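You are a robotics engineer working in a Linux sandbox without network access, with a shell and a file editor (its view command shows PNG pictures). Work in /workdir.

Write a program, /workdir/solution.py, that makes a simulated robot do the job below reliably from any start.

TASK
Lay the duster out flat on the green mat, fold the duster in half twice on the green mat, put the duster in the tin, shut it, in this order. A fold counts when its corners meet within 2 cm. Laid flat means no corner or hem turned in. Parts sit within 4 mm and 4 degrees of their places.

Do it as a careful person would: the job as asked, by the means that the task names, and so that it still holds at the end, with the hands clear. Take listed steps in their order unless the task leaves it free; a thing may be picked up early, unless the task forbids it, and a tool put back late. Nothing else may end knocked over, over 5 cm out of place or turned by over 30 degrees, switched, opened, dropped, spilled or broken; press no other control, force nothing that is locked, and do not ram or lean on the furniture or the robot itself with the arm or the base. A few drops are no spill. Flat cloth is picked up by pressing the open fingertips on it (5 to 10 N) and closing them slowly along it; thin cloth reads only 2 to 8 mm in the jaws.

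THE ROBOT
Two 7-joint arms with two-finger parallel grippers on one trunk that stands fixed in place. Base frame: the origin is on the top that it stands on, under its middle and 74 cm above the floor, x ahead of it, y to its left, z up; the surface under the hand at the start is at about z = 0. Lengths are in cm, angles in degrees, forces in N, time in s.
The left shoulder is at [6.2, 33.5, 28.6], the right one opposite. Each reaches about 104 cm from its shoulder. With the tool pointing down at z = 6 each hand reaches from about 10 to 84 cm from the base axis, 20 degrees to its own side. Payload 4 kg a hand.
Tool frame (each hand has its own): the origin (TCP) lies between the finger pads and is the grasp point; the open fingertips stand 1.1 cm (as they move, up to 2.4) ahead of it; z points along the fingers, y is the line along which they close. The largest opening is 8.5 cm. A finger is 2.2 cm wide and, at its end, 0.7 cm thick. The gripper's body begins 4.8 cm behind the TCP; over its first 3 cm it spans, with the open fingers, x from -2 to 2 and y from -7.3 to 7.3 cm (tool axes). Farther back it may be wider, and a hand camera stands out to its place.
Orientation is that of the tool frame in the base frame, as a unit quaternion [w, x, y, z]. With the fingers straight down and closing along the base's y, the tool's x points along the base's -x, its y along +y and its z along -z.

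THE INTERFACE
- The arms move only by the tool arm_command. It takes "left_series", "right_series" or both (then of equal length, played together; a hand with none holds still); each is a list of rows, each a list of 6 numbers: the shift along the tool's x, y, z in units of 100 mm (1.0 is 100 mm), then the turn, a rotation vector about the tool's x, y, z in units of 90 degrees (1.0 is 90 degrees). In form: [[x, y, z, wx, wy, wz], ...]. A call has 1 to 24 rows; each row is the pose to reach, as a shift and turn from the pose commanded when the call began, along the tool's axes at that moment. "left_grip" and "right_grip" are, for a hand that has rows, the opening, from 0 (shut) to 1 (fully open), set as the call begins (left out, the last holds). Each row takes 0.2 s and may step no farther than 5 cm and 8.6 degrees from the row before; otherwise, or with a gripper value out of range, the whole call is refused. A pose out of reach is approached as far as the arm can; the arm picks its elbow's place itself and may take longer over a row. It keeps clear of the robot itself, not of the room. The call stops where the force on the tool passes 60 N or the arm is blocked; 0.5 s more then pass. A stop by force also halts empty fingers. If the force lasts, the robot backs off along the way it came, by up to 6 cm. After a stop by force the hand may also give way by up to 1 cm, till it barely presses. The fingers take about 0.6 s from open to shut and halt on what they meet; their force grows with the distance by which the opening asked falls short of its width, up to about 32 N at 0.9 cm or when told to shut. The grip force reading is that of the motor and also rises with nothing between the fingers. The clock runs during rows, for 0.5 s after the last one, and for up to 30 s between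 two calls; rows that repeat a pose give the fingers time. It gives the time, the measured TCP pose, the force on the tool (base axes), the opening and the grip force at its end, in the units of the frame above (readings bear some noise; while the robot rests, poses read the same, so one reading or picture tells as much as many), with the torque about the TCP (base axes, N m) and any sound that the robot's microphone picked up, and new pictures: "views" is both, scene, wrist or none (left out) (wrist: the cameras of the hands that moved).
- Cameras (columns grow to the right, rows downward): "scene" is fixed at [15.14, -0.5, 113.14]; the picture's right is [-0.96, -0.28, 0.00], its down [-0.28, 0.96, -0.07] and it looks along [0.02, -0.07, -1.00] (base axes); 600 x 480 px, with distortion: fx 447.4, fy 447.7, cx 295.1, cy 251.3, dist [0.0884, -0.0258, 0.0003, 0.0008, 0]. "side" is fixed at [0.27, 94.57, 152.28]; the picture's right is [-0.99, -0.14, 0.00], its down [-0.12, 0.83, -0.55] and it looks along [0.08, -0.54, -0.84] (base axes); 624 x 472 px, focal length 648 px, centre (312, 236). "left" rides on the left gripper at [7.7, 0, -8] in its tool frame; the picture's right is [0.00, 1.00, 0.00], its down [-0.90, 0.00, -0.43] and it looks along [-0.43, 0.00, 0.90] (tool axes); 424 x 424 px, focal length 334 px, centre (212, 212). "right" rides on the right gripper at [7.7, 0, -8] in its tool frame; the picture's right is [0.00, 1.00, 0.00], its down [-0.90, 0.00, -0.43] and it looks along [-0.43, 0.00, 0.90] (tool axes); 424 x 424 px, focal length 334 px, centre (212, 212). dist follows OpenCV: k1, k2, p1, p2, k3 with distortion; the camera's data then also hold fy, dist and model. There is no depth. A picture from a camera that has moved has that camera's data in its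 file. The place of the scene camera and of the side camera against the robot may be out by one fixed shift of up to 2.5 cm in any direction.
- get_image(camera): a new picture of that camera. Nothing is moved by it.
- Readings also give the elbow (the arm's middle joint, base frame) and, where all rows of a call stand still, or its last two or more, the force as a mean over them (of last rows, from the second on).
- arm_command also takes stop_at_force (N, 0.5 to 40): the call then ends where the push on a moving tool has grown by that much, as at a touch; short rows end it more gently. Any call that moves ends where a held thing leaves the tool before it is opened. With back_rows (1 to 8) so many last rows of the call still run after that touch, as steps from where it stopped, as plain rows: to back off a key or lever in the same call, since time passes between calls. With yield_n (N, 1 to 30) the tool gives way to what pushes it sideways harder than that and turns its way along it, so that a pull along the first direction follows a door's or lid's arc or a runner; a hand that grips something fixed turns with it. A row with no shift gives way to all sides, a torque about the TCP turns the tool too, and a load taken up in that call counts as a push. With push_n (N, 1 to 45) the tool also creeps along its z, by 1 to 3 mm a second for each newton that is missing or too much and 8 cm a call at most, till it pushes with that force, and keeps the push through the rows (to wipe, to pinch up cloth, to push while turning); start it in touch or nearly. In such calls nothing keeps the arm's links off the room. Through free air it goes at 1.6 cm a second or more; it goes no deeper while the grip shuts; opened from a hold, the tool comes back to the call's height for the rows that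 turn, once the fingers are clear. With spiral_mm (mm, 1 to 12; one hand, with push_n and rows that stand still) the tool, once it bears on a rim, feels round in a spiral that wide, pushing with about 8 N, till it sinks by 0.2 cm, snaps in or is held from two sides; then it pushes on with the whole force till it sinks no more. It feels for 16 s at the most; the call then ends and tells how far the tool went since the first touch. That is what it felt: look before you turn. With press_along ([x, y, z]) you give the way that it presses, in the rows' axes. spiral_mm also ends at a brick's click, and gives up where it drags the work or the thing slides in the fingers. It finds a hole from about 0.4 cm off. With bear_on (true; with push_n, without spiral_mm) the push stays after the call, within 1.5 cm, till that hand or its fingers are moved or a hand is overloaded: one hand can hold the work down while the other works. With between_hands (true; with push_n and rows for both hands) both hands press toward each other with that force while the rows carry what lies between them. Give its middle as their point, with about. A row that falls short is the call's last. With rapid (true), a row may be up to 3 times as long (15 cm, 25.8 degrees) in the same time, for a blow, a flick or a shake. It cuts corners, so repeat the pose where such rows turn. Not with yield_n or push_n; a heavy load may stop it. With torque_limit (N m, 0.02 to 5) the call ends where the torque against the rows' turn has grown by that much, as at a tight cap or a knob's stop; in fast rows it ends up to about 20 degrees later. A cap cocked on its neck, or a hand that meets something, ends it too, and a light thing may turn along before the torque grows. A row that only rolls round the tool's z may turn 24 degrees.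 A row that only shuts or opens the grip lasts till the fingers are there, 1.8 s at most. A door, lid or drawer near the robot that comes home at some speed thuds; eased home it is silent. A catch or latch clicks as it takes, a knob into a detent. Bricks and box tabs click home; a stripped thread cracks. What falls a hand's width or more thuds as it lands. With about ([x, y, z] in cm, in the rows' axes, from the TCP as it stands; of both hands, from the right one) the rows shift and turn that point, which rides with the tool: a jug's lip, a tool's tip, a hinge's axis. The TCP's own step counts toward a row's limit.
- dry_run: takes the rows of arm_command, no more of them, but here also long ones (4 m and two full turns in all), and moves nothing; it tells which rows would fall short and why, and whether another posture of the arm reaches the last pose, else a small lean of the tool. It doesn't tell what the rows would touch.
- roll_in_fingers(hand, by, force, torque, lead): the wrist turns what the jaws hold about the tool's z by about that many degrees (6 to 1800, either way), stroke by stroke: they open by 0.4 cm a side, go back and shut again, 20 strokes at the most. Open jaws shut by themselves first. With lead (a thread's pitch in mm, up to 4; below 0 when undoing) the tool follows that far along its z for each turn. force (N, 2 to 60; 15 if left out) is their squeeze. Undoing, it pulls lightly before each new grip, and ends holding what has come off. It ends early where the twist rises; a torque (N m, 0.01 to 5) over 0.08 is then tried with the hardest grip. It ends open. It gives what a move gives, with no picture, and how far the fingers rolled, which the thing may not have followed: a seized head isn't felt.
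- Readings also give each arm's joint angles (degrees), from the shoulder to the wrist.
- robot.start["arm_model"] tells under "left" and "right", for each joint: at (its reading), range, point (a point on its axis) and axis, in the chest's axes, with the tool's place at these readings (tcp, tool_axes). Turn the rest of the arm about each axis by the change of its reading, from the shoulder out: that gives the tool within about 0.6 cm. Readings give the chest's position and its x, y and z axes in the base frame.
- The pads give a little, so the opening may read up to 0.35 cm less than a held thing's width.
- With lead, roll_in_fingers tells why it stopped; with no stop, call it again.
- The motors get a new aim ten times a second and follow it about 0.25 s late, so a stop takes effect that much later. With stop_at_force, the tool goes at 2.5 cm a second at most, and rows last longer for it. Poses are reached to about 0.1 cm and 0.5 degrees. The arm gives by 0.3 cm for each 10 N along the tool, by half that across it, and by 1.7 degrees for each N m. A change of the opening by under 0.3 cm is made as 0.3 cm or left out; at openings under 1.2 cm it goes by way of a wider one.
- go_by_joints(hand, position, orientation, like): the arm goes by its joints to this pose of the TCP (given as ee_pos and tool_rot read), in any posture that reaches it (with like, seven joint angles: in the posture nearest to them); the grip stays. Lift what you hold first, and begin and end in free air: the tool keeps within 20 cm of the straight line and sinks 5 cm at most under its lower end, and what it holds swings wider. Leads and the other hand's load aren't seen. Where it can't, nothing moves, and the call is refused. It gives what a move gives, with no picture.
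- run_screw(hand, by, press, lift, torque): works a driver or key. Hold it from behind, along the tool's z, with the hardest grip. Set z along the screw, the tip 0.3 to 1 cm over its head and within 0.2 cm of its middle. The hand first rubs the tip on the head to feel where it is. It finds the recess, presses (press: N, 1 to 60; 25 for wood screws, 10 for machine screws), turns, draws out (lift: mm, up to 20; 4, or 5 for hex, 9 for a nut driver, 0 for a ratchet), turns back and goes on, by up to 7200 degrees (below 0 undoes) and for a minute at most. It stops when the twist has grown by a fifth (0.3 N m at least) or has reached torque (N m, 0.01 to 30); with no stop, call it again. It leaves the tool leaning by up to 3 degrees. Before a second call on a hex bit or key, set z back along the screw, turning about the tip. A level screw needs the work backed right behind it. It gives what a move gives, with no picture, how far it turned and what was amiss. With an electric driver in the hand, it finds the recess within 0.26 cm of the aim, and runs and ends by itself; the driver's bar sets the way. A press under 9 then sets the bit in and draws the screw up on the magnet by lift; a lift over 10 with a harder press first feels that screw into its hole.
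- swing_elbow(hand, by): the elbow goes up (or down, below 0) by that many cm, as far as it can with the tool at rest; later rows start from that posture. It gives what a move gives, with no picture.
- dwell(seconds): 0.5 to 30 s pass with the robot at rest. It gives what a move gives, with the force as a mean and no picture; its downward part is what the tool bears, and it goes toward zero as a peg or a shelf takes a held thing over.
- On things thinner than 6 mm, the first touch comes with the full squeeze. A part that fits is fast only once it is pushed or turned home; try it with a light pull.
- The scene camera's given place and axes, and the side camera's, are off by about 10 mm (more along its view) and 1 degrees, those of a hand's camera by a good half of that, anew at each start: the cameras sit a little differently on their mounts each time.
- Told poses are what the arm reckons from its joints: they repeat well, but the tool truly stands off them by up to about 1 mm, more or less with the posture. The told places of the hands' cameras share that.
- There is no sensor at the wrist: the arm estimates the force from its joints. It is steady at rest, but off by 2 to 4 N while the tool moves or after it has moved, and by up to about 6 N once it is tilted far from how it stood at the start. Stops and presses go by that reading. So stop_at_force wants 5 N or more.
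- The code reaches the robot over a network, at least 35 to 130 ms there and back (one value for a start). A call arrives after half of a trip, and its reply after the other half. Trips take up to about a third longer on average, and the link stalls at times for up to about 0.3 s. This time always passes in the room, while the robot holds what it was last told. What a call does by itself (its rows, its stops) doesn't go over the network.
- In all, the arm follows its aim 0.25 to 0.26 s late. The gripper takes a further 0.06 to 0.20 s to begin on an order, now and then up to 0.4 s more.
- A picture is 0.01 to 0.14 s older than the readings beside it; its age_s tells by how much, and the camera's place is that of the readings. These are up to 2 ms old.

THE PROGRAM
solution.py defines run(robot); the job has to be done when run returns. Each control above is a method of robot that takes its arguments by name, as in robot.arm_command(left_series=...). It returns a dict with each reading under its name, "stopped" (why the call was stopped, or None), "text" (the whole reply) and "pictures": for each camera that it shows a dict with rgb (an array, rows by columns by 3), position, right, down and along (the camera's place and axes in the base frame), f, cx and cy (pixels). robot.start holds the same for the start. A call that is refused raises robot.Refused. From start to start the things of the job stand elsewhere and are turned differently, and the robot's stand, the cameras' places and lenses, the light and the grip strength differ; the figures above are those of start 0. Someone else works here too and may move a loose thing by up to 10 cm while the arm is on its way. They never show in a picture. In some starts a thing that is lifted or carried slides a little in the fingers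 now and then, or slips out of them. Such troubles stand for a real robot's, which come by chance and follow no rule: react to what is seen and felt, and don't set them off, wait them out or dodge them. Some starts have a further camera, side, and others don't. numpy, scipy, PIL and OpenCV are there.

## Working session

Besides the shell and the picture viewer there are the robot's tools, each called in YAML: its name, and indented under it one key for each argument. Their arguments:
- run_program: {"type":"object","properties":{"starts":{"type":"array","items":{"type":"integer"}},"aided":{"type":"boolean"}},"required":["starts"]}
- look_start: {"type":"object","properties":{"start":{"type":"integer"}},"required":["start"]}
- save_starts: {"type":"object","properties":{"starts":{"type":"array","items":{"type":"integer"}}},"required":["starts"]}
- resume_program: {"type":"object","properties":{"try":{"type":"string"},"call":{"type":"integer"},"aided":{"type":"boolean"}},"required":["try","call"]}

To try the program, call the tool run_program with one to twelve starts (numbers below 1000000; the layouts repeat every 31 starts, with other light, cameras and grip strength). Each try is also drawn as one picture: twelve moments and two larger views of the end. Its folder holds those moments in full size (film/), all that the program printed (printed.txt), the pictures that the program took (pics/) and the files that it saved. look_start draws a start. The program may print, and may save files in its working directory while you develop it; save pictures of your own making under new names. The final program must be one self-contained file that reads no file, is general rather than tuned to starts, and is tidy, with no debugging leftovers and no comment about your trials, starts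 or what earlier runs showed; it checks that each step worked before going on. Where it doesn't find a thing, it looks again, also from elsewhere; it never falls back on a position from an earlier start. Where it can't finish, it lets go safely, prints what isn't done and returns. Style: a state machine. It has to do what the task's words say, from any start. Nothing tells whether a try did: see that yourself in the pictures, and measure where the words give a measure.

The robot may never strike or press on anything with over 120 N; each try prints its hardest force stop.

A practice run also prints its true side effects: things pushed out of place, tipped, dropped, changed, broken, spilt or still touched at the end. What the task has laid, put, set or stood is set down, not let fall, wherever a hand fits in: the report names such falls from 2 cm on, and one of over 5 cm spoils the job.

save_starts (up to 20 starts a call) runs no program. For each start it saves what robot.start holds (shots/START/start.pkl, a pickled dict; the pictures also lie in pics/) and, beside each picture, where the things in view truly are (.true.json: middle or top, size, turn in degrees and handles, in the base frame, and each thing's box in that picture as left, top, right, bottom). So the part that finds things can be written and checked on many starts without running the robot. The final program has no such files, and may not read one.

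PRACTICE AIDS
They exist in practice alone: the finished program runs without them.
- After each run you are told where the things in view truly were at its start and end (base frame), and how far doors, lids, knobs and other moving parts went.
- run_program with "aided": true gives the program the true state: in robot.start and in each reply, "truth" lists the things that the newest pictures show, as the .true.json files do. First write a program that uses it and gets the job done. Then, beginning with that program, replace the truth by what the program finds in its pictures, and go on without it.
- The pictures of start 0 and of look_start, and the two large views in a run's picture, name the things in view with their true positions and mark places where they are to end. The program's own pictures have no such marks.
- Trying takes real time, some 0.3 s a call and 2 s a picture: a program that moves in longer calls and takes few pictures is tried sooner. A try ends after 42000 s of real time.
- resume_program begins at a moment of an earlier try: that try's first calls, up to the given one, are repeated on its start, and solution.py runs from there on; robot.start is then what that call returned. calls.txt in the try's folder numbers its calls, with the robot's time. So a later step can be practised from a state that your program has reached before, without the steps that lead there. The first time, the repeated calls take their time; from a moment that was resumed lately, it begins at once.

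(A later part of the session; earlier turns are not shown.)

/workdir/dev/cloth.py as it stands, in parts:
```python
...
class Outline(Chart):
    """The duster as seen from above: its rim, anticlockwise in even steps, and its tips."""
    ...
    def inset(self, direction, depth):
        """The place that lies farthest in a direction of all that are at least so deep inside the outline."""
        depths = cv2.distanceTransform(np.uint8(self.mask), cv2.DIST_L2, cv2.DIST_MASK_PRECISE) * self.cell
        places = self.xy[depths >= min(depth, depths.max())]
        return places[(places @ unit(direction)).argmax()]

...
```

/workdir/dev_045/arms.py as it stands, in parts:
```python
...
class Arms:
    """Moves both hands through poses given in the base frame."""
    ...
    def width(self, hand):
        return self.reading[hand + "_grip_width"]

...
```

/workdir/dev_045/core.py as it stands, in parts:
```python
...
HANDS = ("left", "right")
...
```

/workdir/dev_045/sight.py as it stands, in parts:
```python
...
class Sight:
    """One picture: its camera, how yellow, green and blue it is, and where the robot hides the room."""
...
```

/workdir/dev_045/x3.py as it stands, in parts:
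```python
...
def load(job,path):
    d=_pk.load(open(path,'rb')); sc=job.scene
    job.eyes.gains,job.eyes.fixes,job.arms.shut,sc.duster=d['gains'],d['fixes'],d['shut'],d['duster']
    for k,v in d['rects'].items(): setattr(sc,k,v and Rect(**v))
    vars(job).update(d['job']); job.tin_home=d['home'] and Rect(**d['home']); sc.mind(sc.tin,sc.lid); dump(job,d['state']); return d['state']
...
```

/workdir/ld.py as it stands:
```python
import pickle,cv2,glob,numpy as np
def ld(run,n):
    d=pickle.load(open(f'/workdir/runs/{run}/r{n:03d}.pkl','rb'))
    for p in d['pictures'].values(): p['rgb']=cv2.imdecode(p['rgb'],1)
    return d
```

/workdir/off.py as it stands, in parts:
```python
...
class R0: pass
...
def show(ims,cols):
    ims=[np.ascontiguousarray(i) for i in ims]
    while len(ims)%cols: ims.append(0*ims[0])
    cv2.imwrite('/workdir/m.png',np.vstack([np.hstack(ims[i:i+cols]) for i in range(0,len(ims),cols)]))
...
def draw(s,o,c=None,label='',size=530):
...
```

```bash
cd /workdir && ls | tr '\n' ' ' | cut -c1-1500; echo; cat st.py; cat t31.py; cat ff.sh; cat dev/fake.py | head -100
```

```text
__pycache__ c.py cal1.pkl cal31.pkl cal35.pkl cal4.pkl cal8.pkl common.py dev dev_016 dev_025 dev_028 dev_029 dev_030 dev_031 dev_037 dev_038 dev_039 dev_040 dev_041 dev_043 dev_044 dev_045 drift.py e.py e1.py e2.py e3.py f19.txt f3.txt ff.sh final.py fl.py k1.py k2.py k3.py k4.py k5.py ld.py lg.py m.png m0.png m1.png m2.png mk.sh mon.py o.py off.py pics pk.py runs shots show.py show2.py sl.py solution.py st.py start0 sub.py sw.py t1.py t10.py t11.py t12.py t13.py t14.py t15.py t16.py t17.py t18.py t19.py t2.py t20.py t21.py t22.py t23.py t24.py t25.py t26.py t27.py t28.py t29.py t3.py t30.py t31.py t32.py t33.py t4.py t5.py t6.py t7.py t8.py t9.py tr.py v.py w.py z.py 

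# st.py SIZE COLS run[:from-to] ...: top-down picture at each find_duster, labelled with what followed
from off import *
import pickle,os
size,cols=int(sys.argv[1]),int(sys.argv[2]); cx,cy,reach=map(float,os.environ.get('A','20,14,27').split(',')); ims=[]
for run in sys.argv[3:]:
    lo,hi=0,9999
    if ':' in run: run,r=run.split(':'); lo,hi=map(int,r.split('-'))
    st=pickle.load(open(sorted(glob.glob(f'runs/{run}/state*.pk'))[-1],'rb')); items=[]; n=0; pics=[]; last=None
    for l in open(f'runs/{run}/log.txt'):
        m=re.match(r'(\d+) \w+ t=',l)
        if m:
            n=int(m[1])
            if "'wrist'" in l: pics.append(n)
        if l.startswith('STATE'): pics=[]
        if l.startswith('== find_duster'): last=[pics[-1],[],re.search(r'Outline\((a\S+)',l)[1]]; items.append(last)
        if last and re.match(r'>> (drag|lay|tug|\w+)|STATE (fold|check|stow|put)|PRINT',l) and l.split()[1] not in('take','trail','stretch','release','let_go','move_tin'): last[1].append(l.split()[1][:8] if l[0]!='P' else '!')
    for n,acts,area in items:
        if not lo<=n<=hi: continue
        d=ld(run,n); r=R0(); r.start=d; a=Arms(r); c=[k for k in d['pictures'] if k in HANDS][0]; p=d['pictures'][c]
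        s=Sight(p,st['gains'][c],st['fixes'][c],((),()),a.width(c)); s.rgb=p['rgb']; t={t['name']:t for t in d.get('truth',[])}.get('duster')
        o=Outline([s],(cx,cy) if not t or t['centre'][1]>-8 else t['centre'][:2],reach); o.rim=o.rim[:0]
        ims.append(draw(s,o,t and np.array(t['own_corners']),f"{run[9:]}.{n} {t and t['lies_open']} {area} {' '.join(acts)}",size))
    if os.environ.get('R'):
        while len(ims)%cols: ims.append(0*ims[0])
show(ims,cols)
# first drag pinch against the true corner, and that corner after the first lay
import sys,glob,re,ast,numpy as np
rows=[]
for r in sys.argv[1:]:
  for d in sorted(glob.glob(f'runs/{r}_start*'),key=lambda s:int(s.split('start')[-1])):
    try: L=open(d+'/log.txt').read().split('\n')
    except: continue
    T=None; ph=0; out=''
    for l in L:
        if l.startswith('    T'): T=np.array(ast.literal_eval(l[6:l.index(' top')]))
        if ph==0 and l.startswith('>> take [. '):
            m=re.search(r'Tip\(\[(\S+), (\S+)\] (\S+) q([\d.]+)',l); tip=np.array([float(m[1]),float(m[2])]); inw=np.radians(float(m[3])); q=float(m[4]); ph=1; T0=T
        if ph==1 and l.startswith('    l [') or ph==1 and l.startswith('    r ['): w=l.split(' w ')[1].split()[0]
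        if ph==1 and l.startswith('== pinch') and l.endswith('True') and T0 is not None:
            p=np.array(ast.literal_eval(l[l.index('[',12):l.index(']')+1]))[:2]; k=np.linalg.norm(T0[:,:2]-p,axis=1).argmin(); v=T0[k,:2]-p
            u=np.array([np.cos(inw),np.sin(inw)]); out=f"{int(d.split('start')[-1])%31:2d} {d[5:8]}.{d[14:]:4} q{q:.2f} k{k} out {-v@u:4.1f} side {v[0]*u[1]-v[1]*u[0]:4.1f} z{T0[k,2]:.1f} w{w}"; ph=2
        if ph==2 and l.startswith('>> lay'): ph=3
        if ph==3 and l.startswith('== flaws'):
            P=np.array(re.findall(r'Tip\(\[(\S+), (\S+)\]',l),float); Q=np.array(re.findall(r'q([\d.]+)\)',l),float)
            o=[np.linalg.norm(P-t[:2],axis=1).argmin() for t in T]
            rows.append(out+'  -> q '+' '.join(f'{Q[i]:.2f}' for i in o)+'  z '+' '.join(f'{z:.1f}' for z in T[:,2])+'  diag '+' '.join(f'{x:.1f}' for x in np.linalg.norm(T[:2,:2]-T[2:,:2],axis=1))); break
print('\n'.join(sorted(rows)))
for n in "$@"; do (V=1 timeout 550 python3 dev/fake.py $n 2>&1 | grep -v '^[0-9]' | sed 's/^STATE //' | cut -c1-150 | uniq | tail -22 | tr '\n' ';' > /tmp/f$n.txt) & done; wait; for n in "$@"; do echo "[$n] $(cat /tmp/f$n.txt)"; done
# kinematic stand-in for the robot with a crude renderer, to check plans offline:  fake.py LAYOUT
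import numpy as np,pickle,copy,sys,cv2,json,time
from scipy.spatial.transform import Rotation as Rot
class Fake:
    class Refused(Exception): pass
    def __init__(s,n,S,flat=None):
        s.S=S; start=pickle.load(open(f'/workdir/shots/{n}/start.pkl','rb')); T={t['name']:t for t in json.load(open(f'/workdir/shots/{n}/pics/000_scene.true.json'))['things']}
        s.pics=start['pictures']; s.r={k:v for k,v in start.items() if k not in('pictures','arm_model')}; s.r.update(stopped=None,text=''); s.t=0
        s.tin=S.Rect(T['tin']['centre'],T['tin']['yaw'],18.6,5); s.lid=S.Rect(T['tin lid']['centre'],T['tin lid']['yaw'],18.8,1.5)
        c=np.array(T['duster']['own_corners'])[:,:2]; d=c[3]-c[2]; d/=np.linalg.norm(d); n_=np.array([d[1],-d[0]]); m=(c[2]+c[3])/2
        s.poly=np.array([c[2],c[2]+6*(d+n_),m+7*n_,c[3]+6*(n_-d),c[3],c[3]-6*(n_+d),m-8*n_,c[2]+6*(d-n_)]); s.own=[6,7,0,4]
        if flat: s.poly=S.Rect(flat[:2],flat[2],flat[3:5]).corners(); s.own=[0,1,2,3]
        s.rng=np.random.default_rng(n); s.held={}; s.start=s.reply(['scene','left','right'])
    def picture(s,c):
        S=s.S; p=dict(s.pics[c])
        if c in S.HANDS:
            P,R=s.tcp(c); p.update(position=(P+R@[7.7,0,-8]).tolist(),right=R[:,1].tolist(),down=(R@[-.9026,0,-.4305]).tolist(),along=(R@[-.4305,0,.9026]).tolist())
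        p.pop('dist',None); H,W=p['rgb'].shape[:2]; v,u=np.indices((H,W)); A=np.array([p['right'],p['down'],p['along']])
        ray=np.dstack([(u-p['cx'])/p['f'],(v-p['cy'])/p.get('fy',p['f']),np.ones((H,W))])@A; o=np.array(p['position'])
        g=lambda z:o[:2]+ray[...,:2]*((z-o[2])/np.minimum(ray[...,2:],-1e-3))
        im=np.full((H,W,3),150,np.uint8); im[S.Rect((15,17),0,(36.6,37.6)).outside(g(.2))<0]=(40,100,65)
        for z in(0,2.5,5): im[s.tin.outside(g(z))<0]=(30,50,105)
        G=np.zeros((1400,1400),np.uint8); cv2.fillPoly(G,[np.int32((s.poly+60)*10)],1); q=np.clip((g(.3)+60)*10+.5,0,1399).astype(int); im[(G[q[...,1],q[...,0]]>0)&((s.tin.outside(g(5))<-.5)|(s.tin.outside(s.poly.mean(0))>0))]=(170,130,20)
        for z in(s.lid.top-1.5,s.lid.top): im[s.lid.outside(g(z))<0]=(30,50,105)
        im[np.linalg.norm(g(s.lid.top+1.2)-s.lid.centre,axis=-1)<1.4]=160
        p['rgb']=im; return p
    def tcp(s,h): w,x,y,z=s.r[h+'_tool_rot']; return np.array(s.r[h+'_ee_pos']),Rot.from_quat([x,y,z,w]).as_matrix()
    def where(s,h): a=s.S.Arms.__new__(s.S.Arms); a.reading=s.r; return a.where(h)
    def reply(s,cams):
        s.r['time']=round(s.t,1)
        return dict(copy.deepcopy(s.r),pictures={c:s.picture(c) for c in cams},truth=[dict(name='duster',centre=s.poly.mean(0).tolist(),own_corners=np.c_[s.poly[s.own],[.3]*4].round(1).tolist(),top_z=1,lies_open=.5),dict(name='tin',top=0)]+[dict(name=k,centre=b.centre.round(2).tolist(),yaw=b.yaw,tilt=0) for k,b in(('tin',s.tin),('tin lid',s.lid))] if cams else [])
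    def _set(s,h,p,R):
        S=s.S; x,y,z,w=Rot.from_matrix(R).as_quat(); s.r[h+'_ee_pos']=p.round(2).tolist(); s.r[h+'_tool_rot']=[w,x,y,z]
        q,e,_=S.posture(h,s.where(h)); s.r[h+'_joint angles']=(q[0]*S.MIRROR[h]).tolist(); s.r[h+'_elbow']=e[0].tolist()
    def arm_command(s,**k):
        S=s.S; s.top=0; s.r['stopped']=None; hs=[h for h in S.HANDS if h+'_series' in k]; old={h:s.where(h) for h in hs}
        for h in hs:
            rows=np.array(k[h+'_series']); p,R=s.tcp(h); z=np.vstack([np.zeros(6),rows]); m=3 if k.get('rapid') else 1
            Q=Rot.from_rotvec(z[:,3:]*90,degrees=True); w=old[h]
            if len(rows)>24 or np.linalg.norm(np.diff(z[:,:3],axis=0),axis=1).max()>.5*m or np.degrees((Q[:-1].inv()*Q[1:]).magnitude()).max()>8.6*m: raise s.Refused('step')
            if h+'_grip' in k:
                s.r[h+'_grip_width']=k[h+'_grip']*8.5
                if k[h+'_grip']>.05: s.held.pop(h,None)
                elif h not in s.held:
                    if w[2]<1.9 and cv2.pointPolygonTest(np.float32(s.poly),tuple(map(float,w[:2])),True)>-.5: s.held[h]='poly'
                    elif np.linalg.norm(w[:2]-s.lid.centre)<1.5: s.held[h]='lid'
                    elif abs(s.tin.outside(w[:2]))<1.5: s.held[h]='tin'
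                if h in s.held: s.r[h+'_grip_width']=dict(poly=1.2 if cv2.contourArea(np.float32(s.poly))<450 and len(s.poly)==4 else .22,tin=.4,lid=2.5)[s.held[h]]
            for r in rows: s._set(h,p+R@r[:3]*10,R@Rot.from_rotvec(r[3:]*90,degrees=True).as_matrix()); s.top=max(s.top,s.where(h)[2])
            floor={'tin':2.2,'lid':1.7+4.3*(S.dist(s.where(h)[:2],s.tin.centre)<3)}.get(s.held.get(h),.3)
            if 'stop_at_force' in k and s.where(h)[2]<floor: p,R=s.tcp(h); s._set(h,p+[0,0,floor-s.where(h)[2]],R); s.r['stopped']='force'
            if 'push_n' in k and h+'_grip' not in k and h not in s.held and S.dist(old[h][:2],s.where(h)[:2])>.5:
                w=s.where(h); t=np.radians(np.clip(w[3]-old[h][3],-2,9)); s.poly=(s.poly-old[h][:2])@np.array([[np.cos(t),np.sin(t)],[-np.sin(t),np.cos(t)]])+w[:2]
        cloth=[h for h in s.held if s.held[h]=='poly']
        if len(cloth)==2 and len(hs)==2:
            a,b=s.where('left'),s.where('right'); m=(a+b)[:2]/2; d=(a-b)[:2]/S.dist(a[:2],b[:2]); n=np.array([d[1],-d[0]]); mv=m-(old['left']+old['right'])[:2]/2
            if abs(mv@n)>2: s.dirn=n*np.sign(mv@n)
            if max(a[2],b[2])>1.9 and abs(mv@n)>0: s.high=max(s.top,getattr(s,'high',0))
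            wide=S.dist(a[:2],b[:2])>17; rnd=lambda k:s.rng.normal(size=2)*k
            if min(a[2],b[2])<3.8 and getattr(s,'high',0)>8:
                if s.high>28: r=S.Rect(m-9.4*s.dirn+rnd(1),S.heading(d)+rnd(3)[0],27.7)
                elif wide: r=S.Rect(m-5.2*s.dirn+rnd(.5),S.heading(d)+rnd(1.5)[0],(28,14.2))
                elif s.high>18: r=S.Rect(s.tin.centre,s.tin.yaw,14.2)
                else: r=S.Rect(m-5.2*s.dirn+rnd(.5),S.heading(d)+rnd(2)[0],14.2)
                s.poly=r.corners(); s.own=[0,1,2,3]; s.high=0
        else:
            for h in hs:
                if h in s.held:
                    w=s.where(h); t=np.radians(w[3]-old[h][3]); R=np.array([[np.cos(t),np.sin(t)],[-np.sin(t),np.cos(t)]])
                    if s.held[h]=='poly':
                        area=cv2.contourArea(np.float32(s.poly))
                        if len(s.poly)==4 and area<250:
                            if s.tin.outside(w[:2])<0 and w[2]<4: s.poly=S.Rect(s.tin.centre,s.tin.yaw,14.2).corners()
                        elif len(s.poly)==4 and area<450:
                            if s.top>8 and 1.8<w[2]<4: s.poly=S.Rect(w[:2]+[0,2.2],0,14.2).corners()
                        elif len(cloth)==1 and S.dist(w[:2],old[h][:2])>12:
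                            u=S.unit(-95+s.rng.normal()*8); v=np.array([-u[1],u[0]]); c=w[:2]
                            u=S.unit(-108+s.rng.normal()*5); v=np.array([-u[1],u[0]]); s.poly=np.array([c-2*u,c+8*u-4*v,c+22*u-9*v,c+36*u,c+20*u+16*v,c+14*u+10*v,c+9*u+5*v]); s.own=[0,2,3,4]
                    else:
                        b=getattr(s,s.held[h]); b.centre=(b.centre-old[h][:2])@R+w[:2]; b.yaw+=np.degrees(t)
                        if s.held[h]=='lid': b.top+=w[2]-old[h][2]
        s.t+=len(rows)*.2+.6; v=k.get('views','none')
        return s.reply((hs if v in('wrist','both') else [])+(['scene'] if v in('scene','both') else []))
    def go_by_joints(s,hand,position,orientation,like):
        w,x,y,z=orientation; s.r[hand+'_joint angles']=like; s._set(hand,np.array(position),Rot.from_quat([x,y,z,w]).as_matrix()); return s.reply([])
    def dwell(s,seconds): s.t+=seconds; return s.reply([])
    def get_image(s,camera): r=s.reply([camera]); return dict(time=None,pictures=r['pictures'],text='',truth=r['truth'])
if __name__=='__main__':
    import os; sys.path.insert(0,'/workdir'); import solution as S
    n=int(sys.argv[1]); d=f'/workdir/runs/fake_start{n}'; os.system(f'rm -rf {d}; mkdir -p {d}'); os.chdir(d)
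    f=Fake(n%31,S,[float(v) for v in sys.argv[2:]]); t=time.process_time(); S.run(f); print('sim',round(f.t),'cpu',round(time.process_time()-t))
```

```bash
cd /workdir && cat off.py | head -60; python3 t31.py 041 043 044 045 2>/dev/null | cut -c1-140
```

```text
import glob,re,sys,time
from ld import *
exec(''.join(open(f'/workdir/dev/{n}.py').read() for n in ('core','sight','cloth','arms','eyes')))
class R0: pass
def nums(run): return sorted(int(f[-7:-4]) for f in glob.glob(f'/workdir/runs/{run}/r*.pkl'))
def replay(run,fixes=None,only=None):
    r=R0(); r.start=ld(run,0); a=Arms(r); e=Eyes(r,a); out={}
    if fixes: e.fixes.update(fixes)
    if r.start['time']>1:
        import pickle; e.gains=pickle.load(open(f'/workdir/cal{run.split("start")[1]}.pkl','rb'))[0]
    for n in nums(run)[1:]:
        if only and n not in only: continue
        d=ld(run,n)
        if 'left_ee_pos' in d: a.reading=d
        for c,p in d['pictures'].items():
            s=Sight(p,e.gains[c],e.fixes[c],e.hiding(c),a.width(c) if c in HANDS else None); s.rgb=p['rgb']; s.cam=c; s.truth={t['name']:t for t in d.get('truth',[])}; s.n=n
            out[n,c]=s
    return out,{t['name']:t for t in r.start.get('truth',[])}
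def calib(run):
    S,T=replay(run); L=list(S.values())
    ch=Chart([L[2],L[5]],'green',(15,15),40,0.4).keep_largest(1.5); m0=bounding(ch.rim,0.2)
    mat,fx=calibrate([(s.cam,s) for s in L[1:8]],m0)
    for s in L[1:]: s.correct(fx[s.cam])
    return L,T
def topdown(s,ch,z=0.3):
    at=s.pixels(np.dstack([ch.xy,np.full(ch.xy.shape[:2],z)])).astype(np.float32)
    return cv2.remap(s.rgb[:,:,::-1],at,None,cv2.INTER_CUBIC)
def px(ch,p): return tuple(int(v) for v in np.round((np.asarray(p)[:2]-ch.origin)/ch.cell))
def show(ims,cols):
    ims=[np.ascontiguousarray(i) for i in ims]
    while len(ims)%cols: ims.append(0*ims[0])
    cv2.imwrite('/workdir/m.png',np.vstack([np.hstack(ims[i:i+cols]) for i in range(0,len(ims),cols)]))
def upright(im): return np.ascontiguousarray(im.transpose(1,0,2)[::-1,::-1])
def draw(s,o,c=None,label='',size=530):
    im=upright(topdown(s,o)); k=size/len(im); im=cv2.resize(im,(size,size),interpolation=cv2.INTER_CUBIC)
    P=lambda p:tuple(int(v) for v in (size-(np.asarray(p)[:2]-o.origin)/o.cell*k-k/2)[::-1])
    for p,op in zip(o.rim[::3],o.open[::3]): cv2.circle(im,P(p),0,(255,0,0) if op else (0,0,255),-1)
    if c is not None:
        for i,p in enumerate(c): cv2.circle(im,P(p),2,(255,255,255),-1);cv2.putText(im,str(i),P(p),0,.45,(255,255,255),1)
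    for t in o.tips:
        cv2.line(im,P(t.place),P(t.place+2*unit(t.inward)),(0,0,255),1); cv2.putText(im,f'{t.quality:.2f}',P(t.place-1.5*unit(t.inward)),0,.4,(0,0,200),1)
    cv2.putText(im,label,(3,14),0,.5,(0,0,255),1)
    return im
 0 044.155  q0.44 k3 out  0.5 side  2.0 z0.3 w0.19  -> q 1.00 1.01 0.85 0.26  z 0.7 1.3 1.0 0.4  diag 38.5 37.3
 0 045.155  q0.38 k3 out  0.6 side  2.4 z0.3 w0.19  -> q 0.95 1.00 0.89 0.03  z 0.3 1.2 0.9 1.3  diag 38.8 36.9
 1 043.125  q0.45 k3 out -1.1 side  0.1 z0.1 w0.28  -> q 0.98 0.68 0.00 0.00  z 0.3 0.5 0.3 0.3  diag 31.9 34.6
 2 043.126  q0.70 k3 out  2.0 side  1.1 z0.1 w0.21  -> q 0.31 0.98 0.93 0.80  z 0.1 0.9 0.9 0.1  diag 37.2 38.2
 2 044.157  q0.67 k3 out  2.1 side  1.1 z0.1 w0.81  -> q 0.97 0.76 1.01 0.91  z 0.3 0.3 0.8 0.1  diag 38.2 38.2
 2 045.157  q0.64 k3 out  1.8 side  1.2 z0.1 w0.18  -> q 0.91 0.96 0.84 0.69  z 0.1 1.1 1.1 0.1  diag 38.8 38.2
 3 044.158  q1.00 k3 out  3.1 side -0.1 z0.2 w0.21  -> q 0.68 0.94 0.89 0.91  z 0.3 0.3 1.0 0.8  diag 38.3 38.9
 3 045.158  q0.99 k3 out  3.1 side -0.2 z0.2 w0.16  -> q 0.84 0.84 0.80 0.95  z 0.3 0.3 1.0 0.1  diag 38.3 38.4
 4 043.128  q1.00 k3 out  3.1 side  0.0 z0.1 w0.08  -> q 1.01 0.90 0.64 0.97  z 0.1 0.2 1.4 0.4  diag 38.9 38.3
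 5 043.129  q1.00 k3 out  3.2 side -0.1 z0.1 w0.2  -> q 0.96 0.96 0.93 1.01  z 0.8 1.0 0.8 0.1  diag 38.6 38.8
 5 044.160  q1.00 k3 out  3.3 side -0.0 z0.1 w0.2  -> q 0.42 1.01 0.94 0.95  z 0.1 0.9 0.7 0.1  diag 38.4 38.7
 5 045.160  q0.99 k3 out  3.2 side  0.1 z0.1 w0.17  -> q 1.00 0.98 0.99 0.99  z 0.9 0.9 0.9 0.1  diag 37.5 38.9
 6 044.161  q0.00 k3 out  0.2 side -0.5 z0.1 w0.76  -> q 0.87 0.99 1.00 0.07  z 0.3 0.9 1.0 0.1  diag 38.7 36.3
 6 045.161  q0.01 k3 out  0.2 side -0.4 z0.1 w0.36  -> q 0.72 0.96 0.72 0.12  z 0.2 1.1 0.8 0.1  diag 38.6 37.3
 7 044.162  q0.96 k3 out  2.9 side -0.0 z0.5 w0.15  -> q 0.85 1.00 0.81 0.92  z 0.1 0.9 0.7 0.1  diag 38.8 38.5
 7 045.162  q0.94 k3 out  2.9 side  0.0 z0.5 w0.15  -> q 0.47 0.06 0.87 0.93  z 0.1 0.3 1.0 0.1  diag 38.5 36.5
 8 044.163  q1.00 k3 out  3.2 side  0.0 z0.2 w0.03  -> q 0.99 0.90 1.00 0.96  z 0.7 1.6 0.9 0.6  diag 38.6 38.4
 8 045.163  q1.00 k3 out  3.2 side -0.0 z0.2 w0.03  -> q 0.99 0.99 0.92 0.91  z 0.6 1.0 0.8 0.5  diag 38.7 38.5
10 044.165  q1.00 k3 out  3.2 side  0.1 z0.1 w0.16  -> q 0.99 0.88 1.01 0.93  z 0.6 0.3 0.8 0.1  diag 38.7 38.7
10 045.165  q1.00 k3 out  3.1 side  0.1 z0.1 w0.16  -> q 1.01 0.97 0.81 1.01  z 0.7 0.9 0.9 0.1  diag 38.8 38.9
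11 043.135  q1.00 k3 out  3.0 side  0.0 z0.1 w0.15  -> q 0.95 0.00 0.86 0.94  z 0.3 0.5 1.2 0.1  diag 38.4 28.9
12 044.167  q1.00 k3 out  3.4 side -0.2 z0.1 w0.08  -> q 0.97 0.76 0.80 0.86  z 0.1 0.3 1.6 3.1  diag 38.1 35.5
12 045.167  q0.99 k3 out  3.3 side -0.0 z0.1 w0.12  -> q 0.87 0.89 0.93 0.98  z 0.4 1.1 1.0 0.1  diag 38.6 38.7
14 044.169  q0.99 k3 out  3.1 side  0.0 z0.2 w0.24  -> q 0.92 0.90 0.55 0.77  z 0.4 0.3 0.8 0.1  diag 38.6 38.2
14 045.169  q0.99 k3 out  3.0 side -0.1 z0.2 w0.32  -> q 0.94 0.84 0.66 0.93  z 1.0 0.3 1.0 0.7  diag 38.6 38.0
15 043.139  q0.78 k3 out  0.9 side -0.8 z0.1 w0.2  -> q 0.84 0.94 0.03 0.27  z 0.2 0.9 2.2 0.1  diag 35.1 37.9
16 043.140  q0.97 k3 out  3.1 side -0.0 z0.2 w0.07  -> q 0.92 1.00 0.74 0.99  z 0.5 0.8 1.1 0.1  diag 38.8 38.7
17 043.141  q1.00 k3 out  3.5 side -0.2 z0.1 w0.18  -> q 0.95 0.93 0.97 1.01  z 0.3 1.1 0.8 0.1  diag 38.7 38.9
18 044.173  q0.98 k3 out  2.9 side -0.1 z0.1 w0.2  -> q 0.90 0.90 0.97 0.92  z 1.4 1.0 1.0 0.1  diag 38.3 38.8
18 045.173  q0.98 k3 out  3.0 side -0.1 z0.1 w0.2  -> q 0.96 0.98 0.95 0.99  z 1.4 1.0 0.8 0.1  diag 38.3 38.8
19 043.143  q0.99 k3 out  3.1 side  0.0 z0.2 w0.25  -> q 1.00 0.94 1.00 0.98  z 1.0 1.1 0.5 0.1  diag 37.6 36.6
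20 043.144  q1.00 k3 out  3.1 side  0.4 z0.2 w0.2  -> q 1.01 0.97 0.95 0.93  z 0.3 1.0 1.0 0.1  diag 38.2 38.5
21 043.145  q0.95 k3 out  3.1 side -0.1 z0.1 w0.2  -> q 1.01 0.80 1.01 0.94  z 0.9 0.3 0.9 0.1  diag 38.6 38.7
22 043.146  q0.70 k3 out  1.1 side -2.4 z0.1 w0.28  -> q 0.98 0.85 0.98 0.00  z 0.3 0.3 0.3 0.3  diag 4.0 29.0
26 044.181  q1.00 k3 out  3.1 side -0.0 z0.2 w0.07  -> q 0.94 0.94 0.94 0.99  z 0.1 0.3 0.3 1.5  diag 38.8 38.1
26 045.181  q1.00 k3 out  3.1 side  0.1 z0.2 w0.17  -> q 0.93 0.80 0.97 0.99  z 0.3 0.3 0.8 0.1  diag 38.4 38.6
```

```bash
cd /workdir && cat > t34.py <<'EOF'
# heaps with the planned deep pinch
from off import *
import pickle
ims=[]
for run in sys.argv[1:]:
    st=pickle.load(open(sorted(glob.glob(f'runs/{run}/state*.pk'))[-1],'rb')); pics=[]; n=0
    for l in open(f'runs/{run}/log.txt'):
        m=re.match(r'(\d+) \w+ t=',l)
        if m:
            n=int(m[1])
            if "'wrist'" in l: pics.append(n)
        if l.startswith('STATE'): pics=[]
        if l.startswith('== find_duster'): break
    d=ld(run,pics[0]); r=R0(); r.start=d; a=Arms(r); c=[k for k in d['pictures'] if k in HANDS][0]; p=d['pictures'][c]
    s=Sight(p,st['gains'][c],st['fixes'][c],((),()),a.width(c)); s.rgb=p['rgb']; t={t['name']:t for t in d.get('truth',[])}.get('duster')
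    o=Outline([s],(9,-13),17); size=520
    im=draw(s,o,np.array(t['own_corners']),run,size); k=size/len(o.mask)
    P=lambda p:tuple(int(v) for v in (size-(np.asarray(p)[:2]-o.origin)/o.cell*k-k/2)[::-1])
    for dirn,col in ((65,(255,0,0)),(40,(0,160,0))):
        cv2.circle(im,P(o.inset(dirn,3.8)),5,col,2)
    ims.append(im)
show(ims,3)
EOF
python3 t34.py 045_start155 043_start125 045_start157 045_start161 043_start139 043_start146
```

```text
(no output)
```

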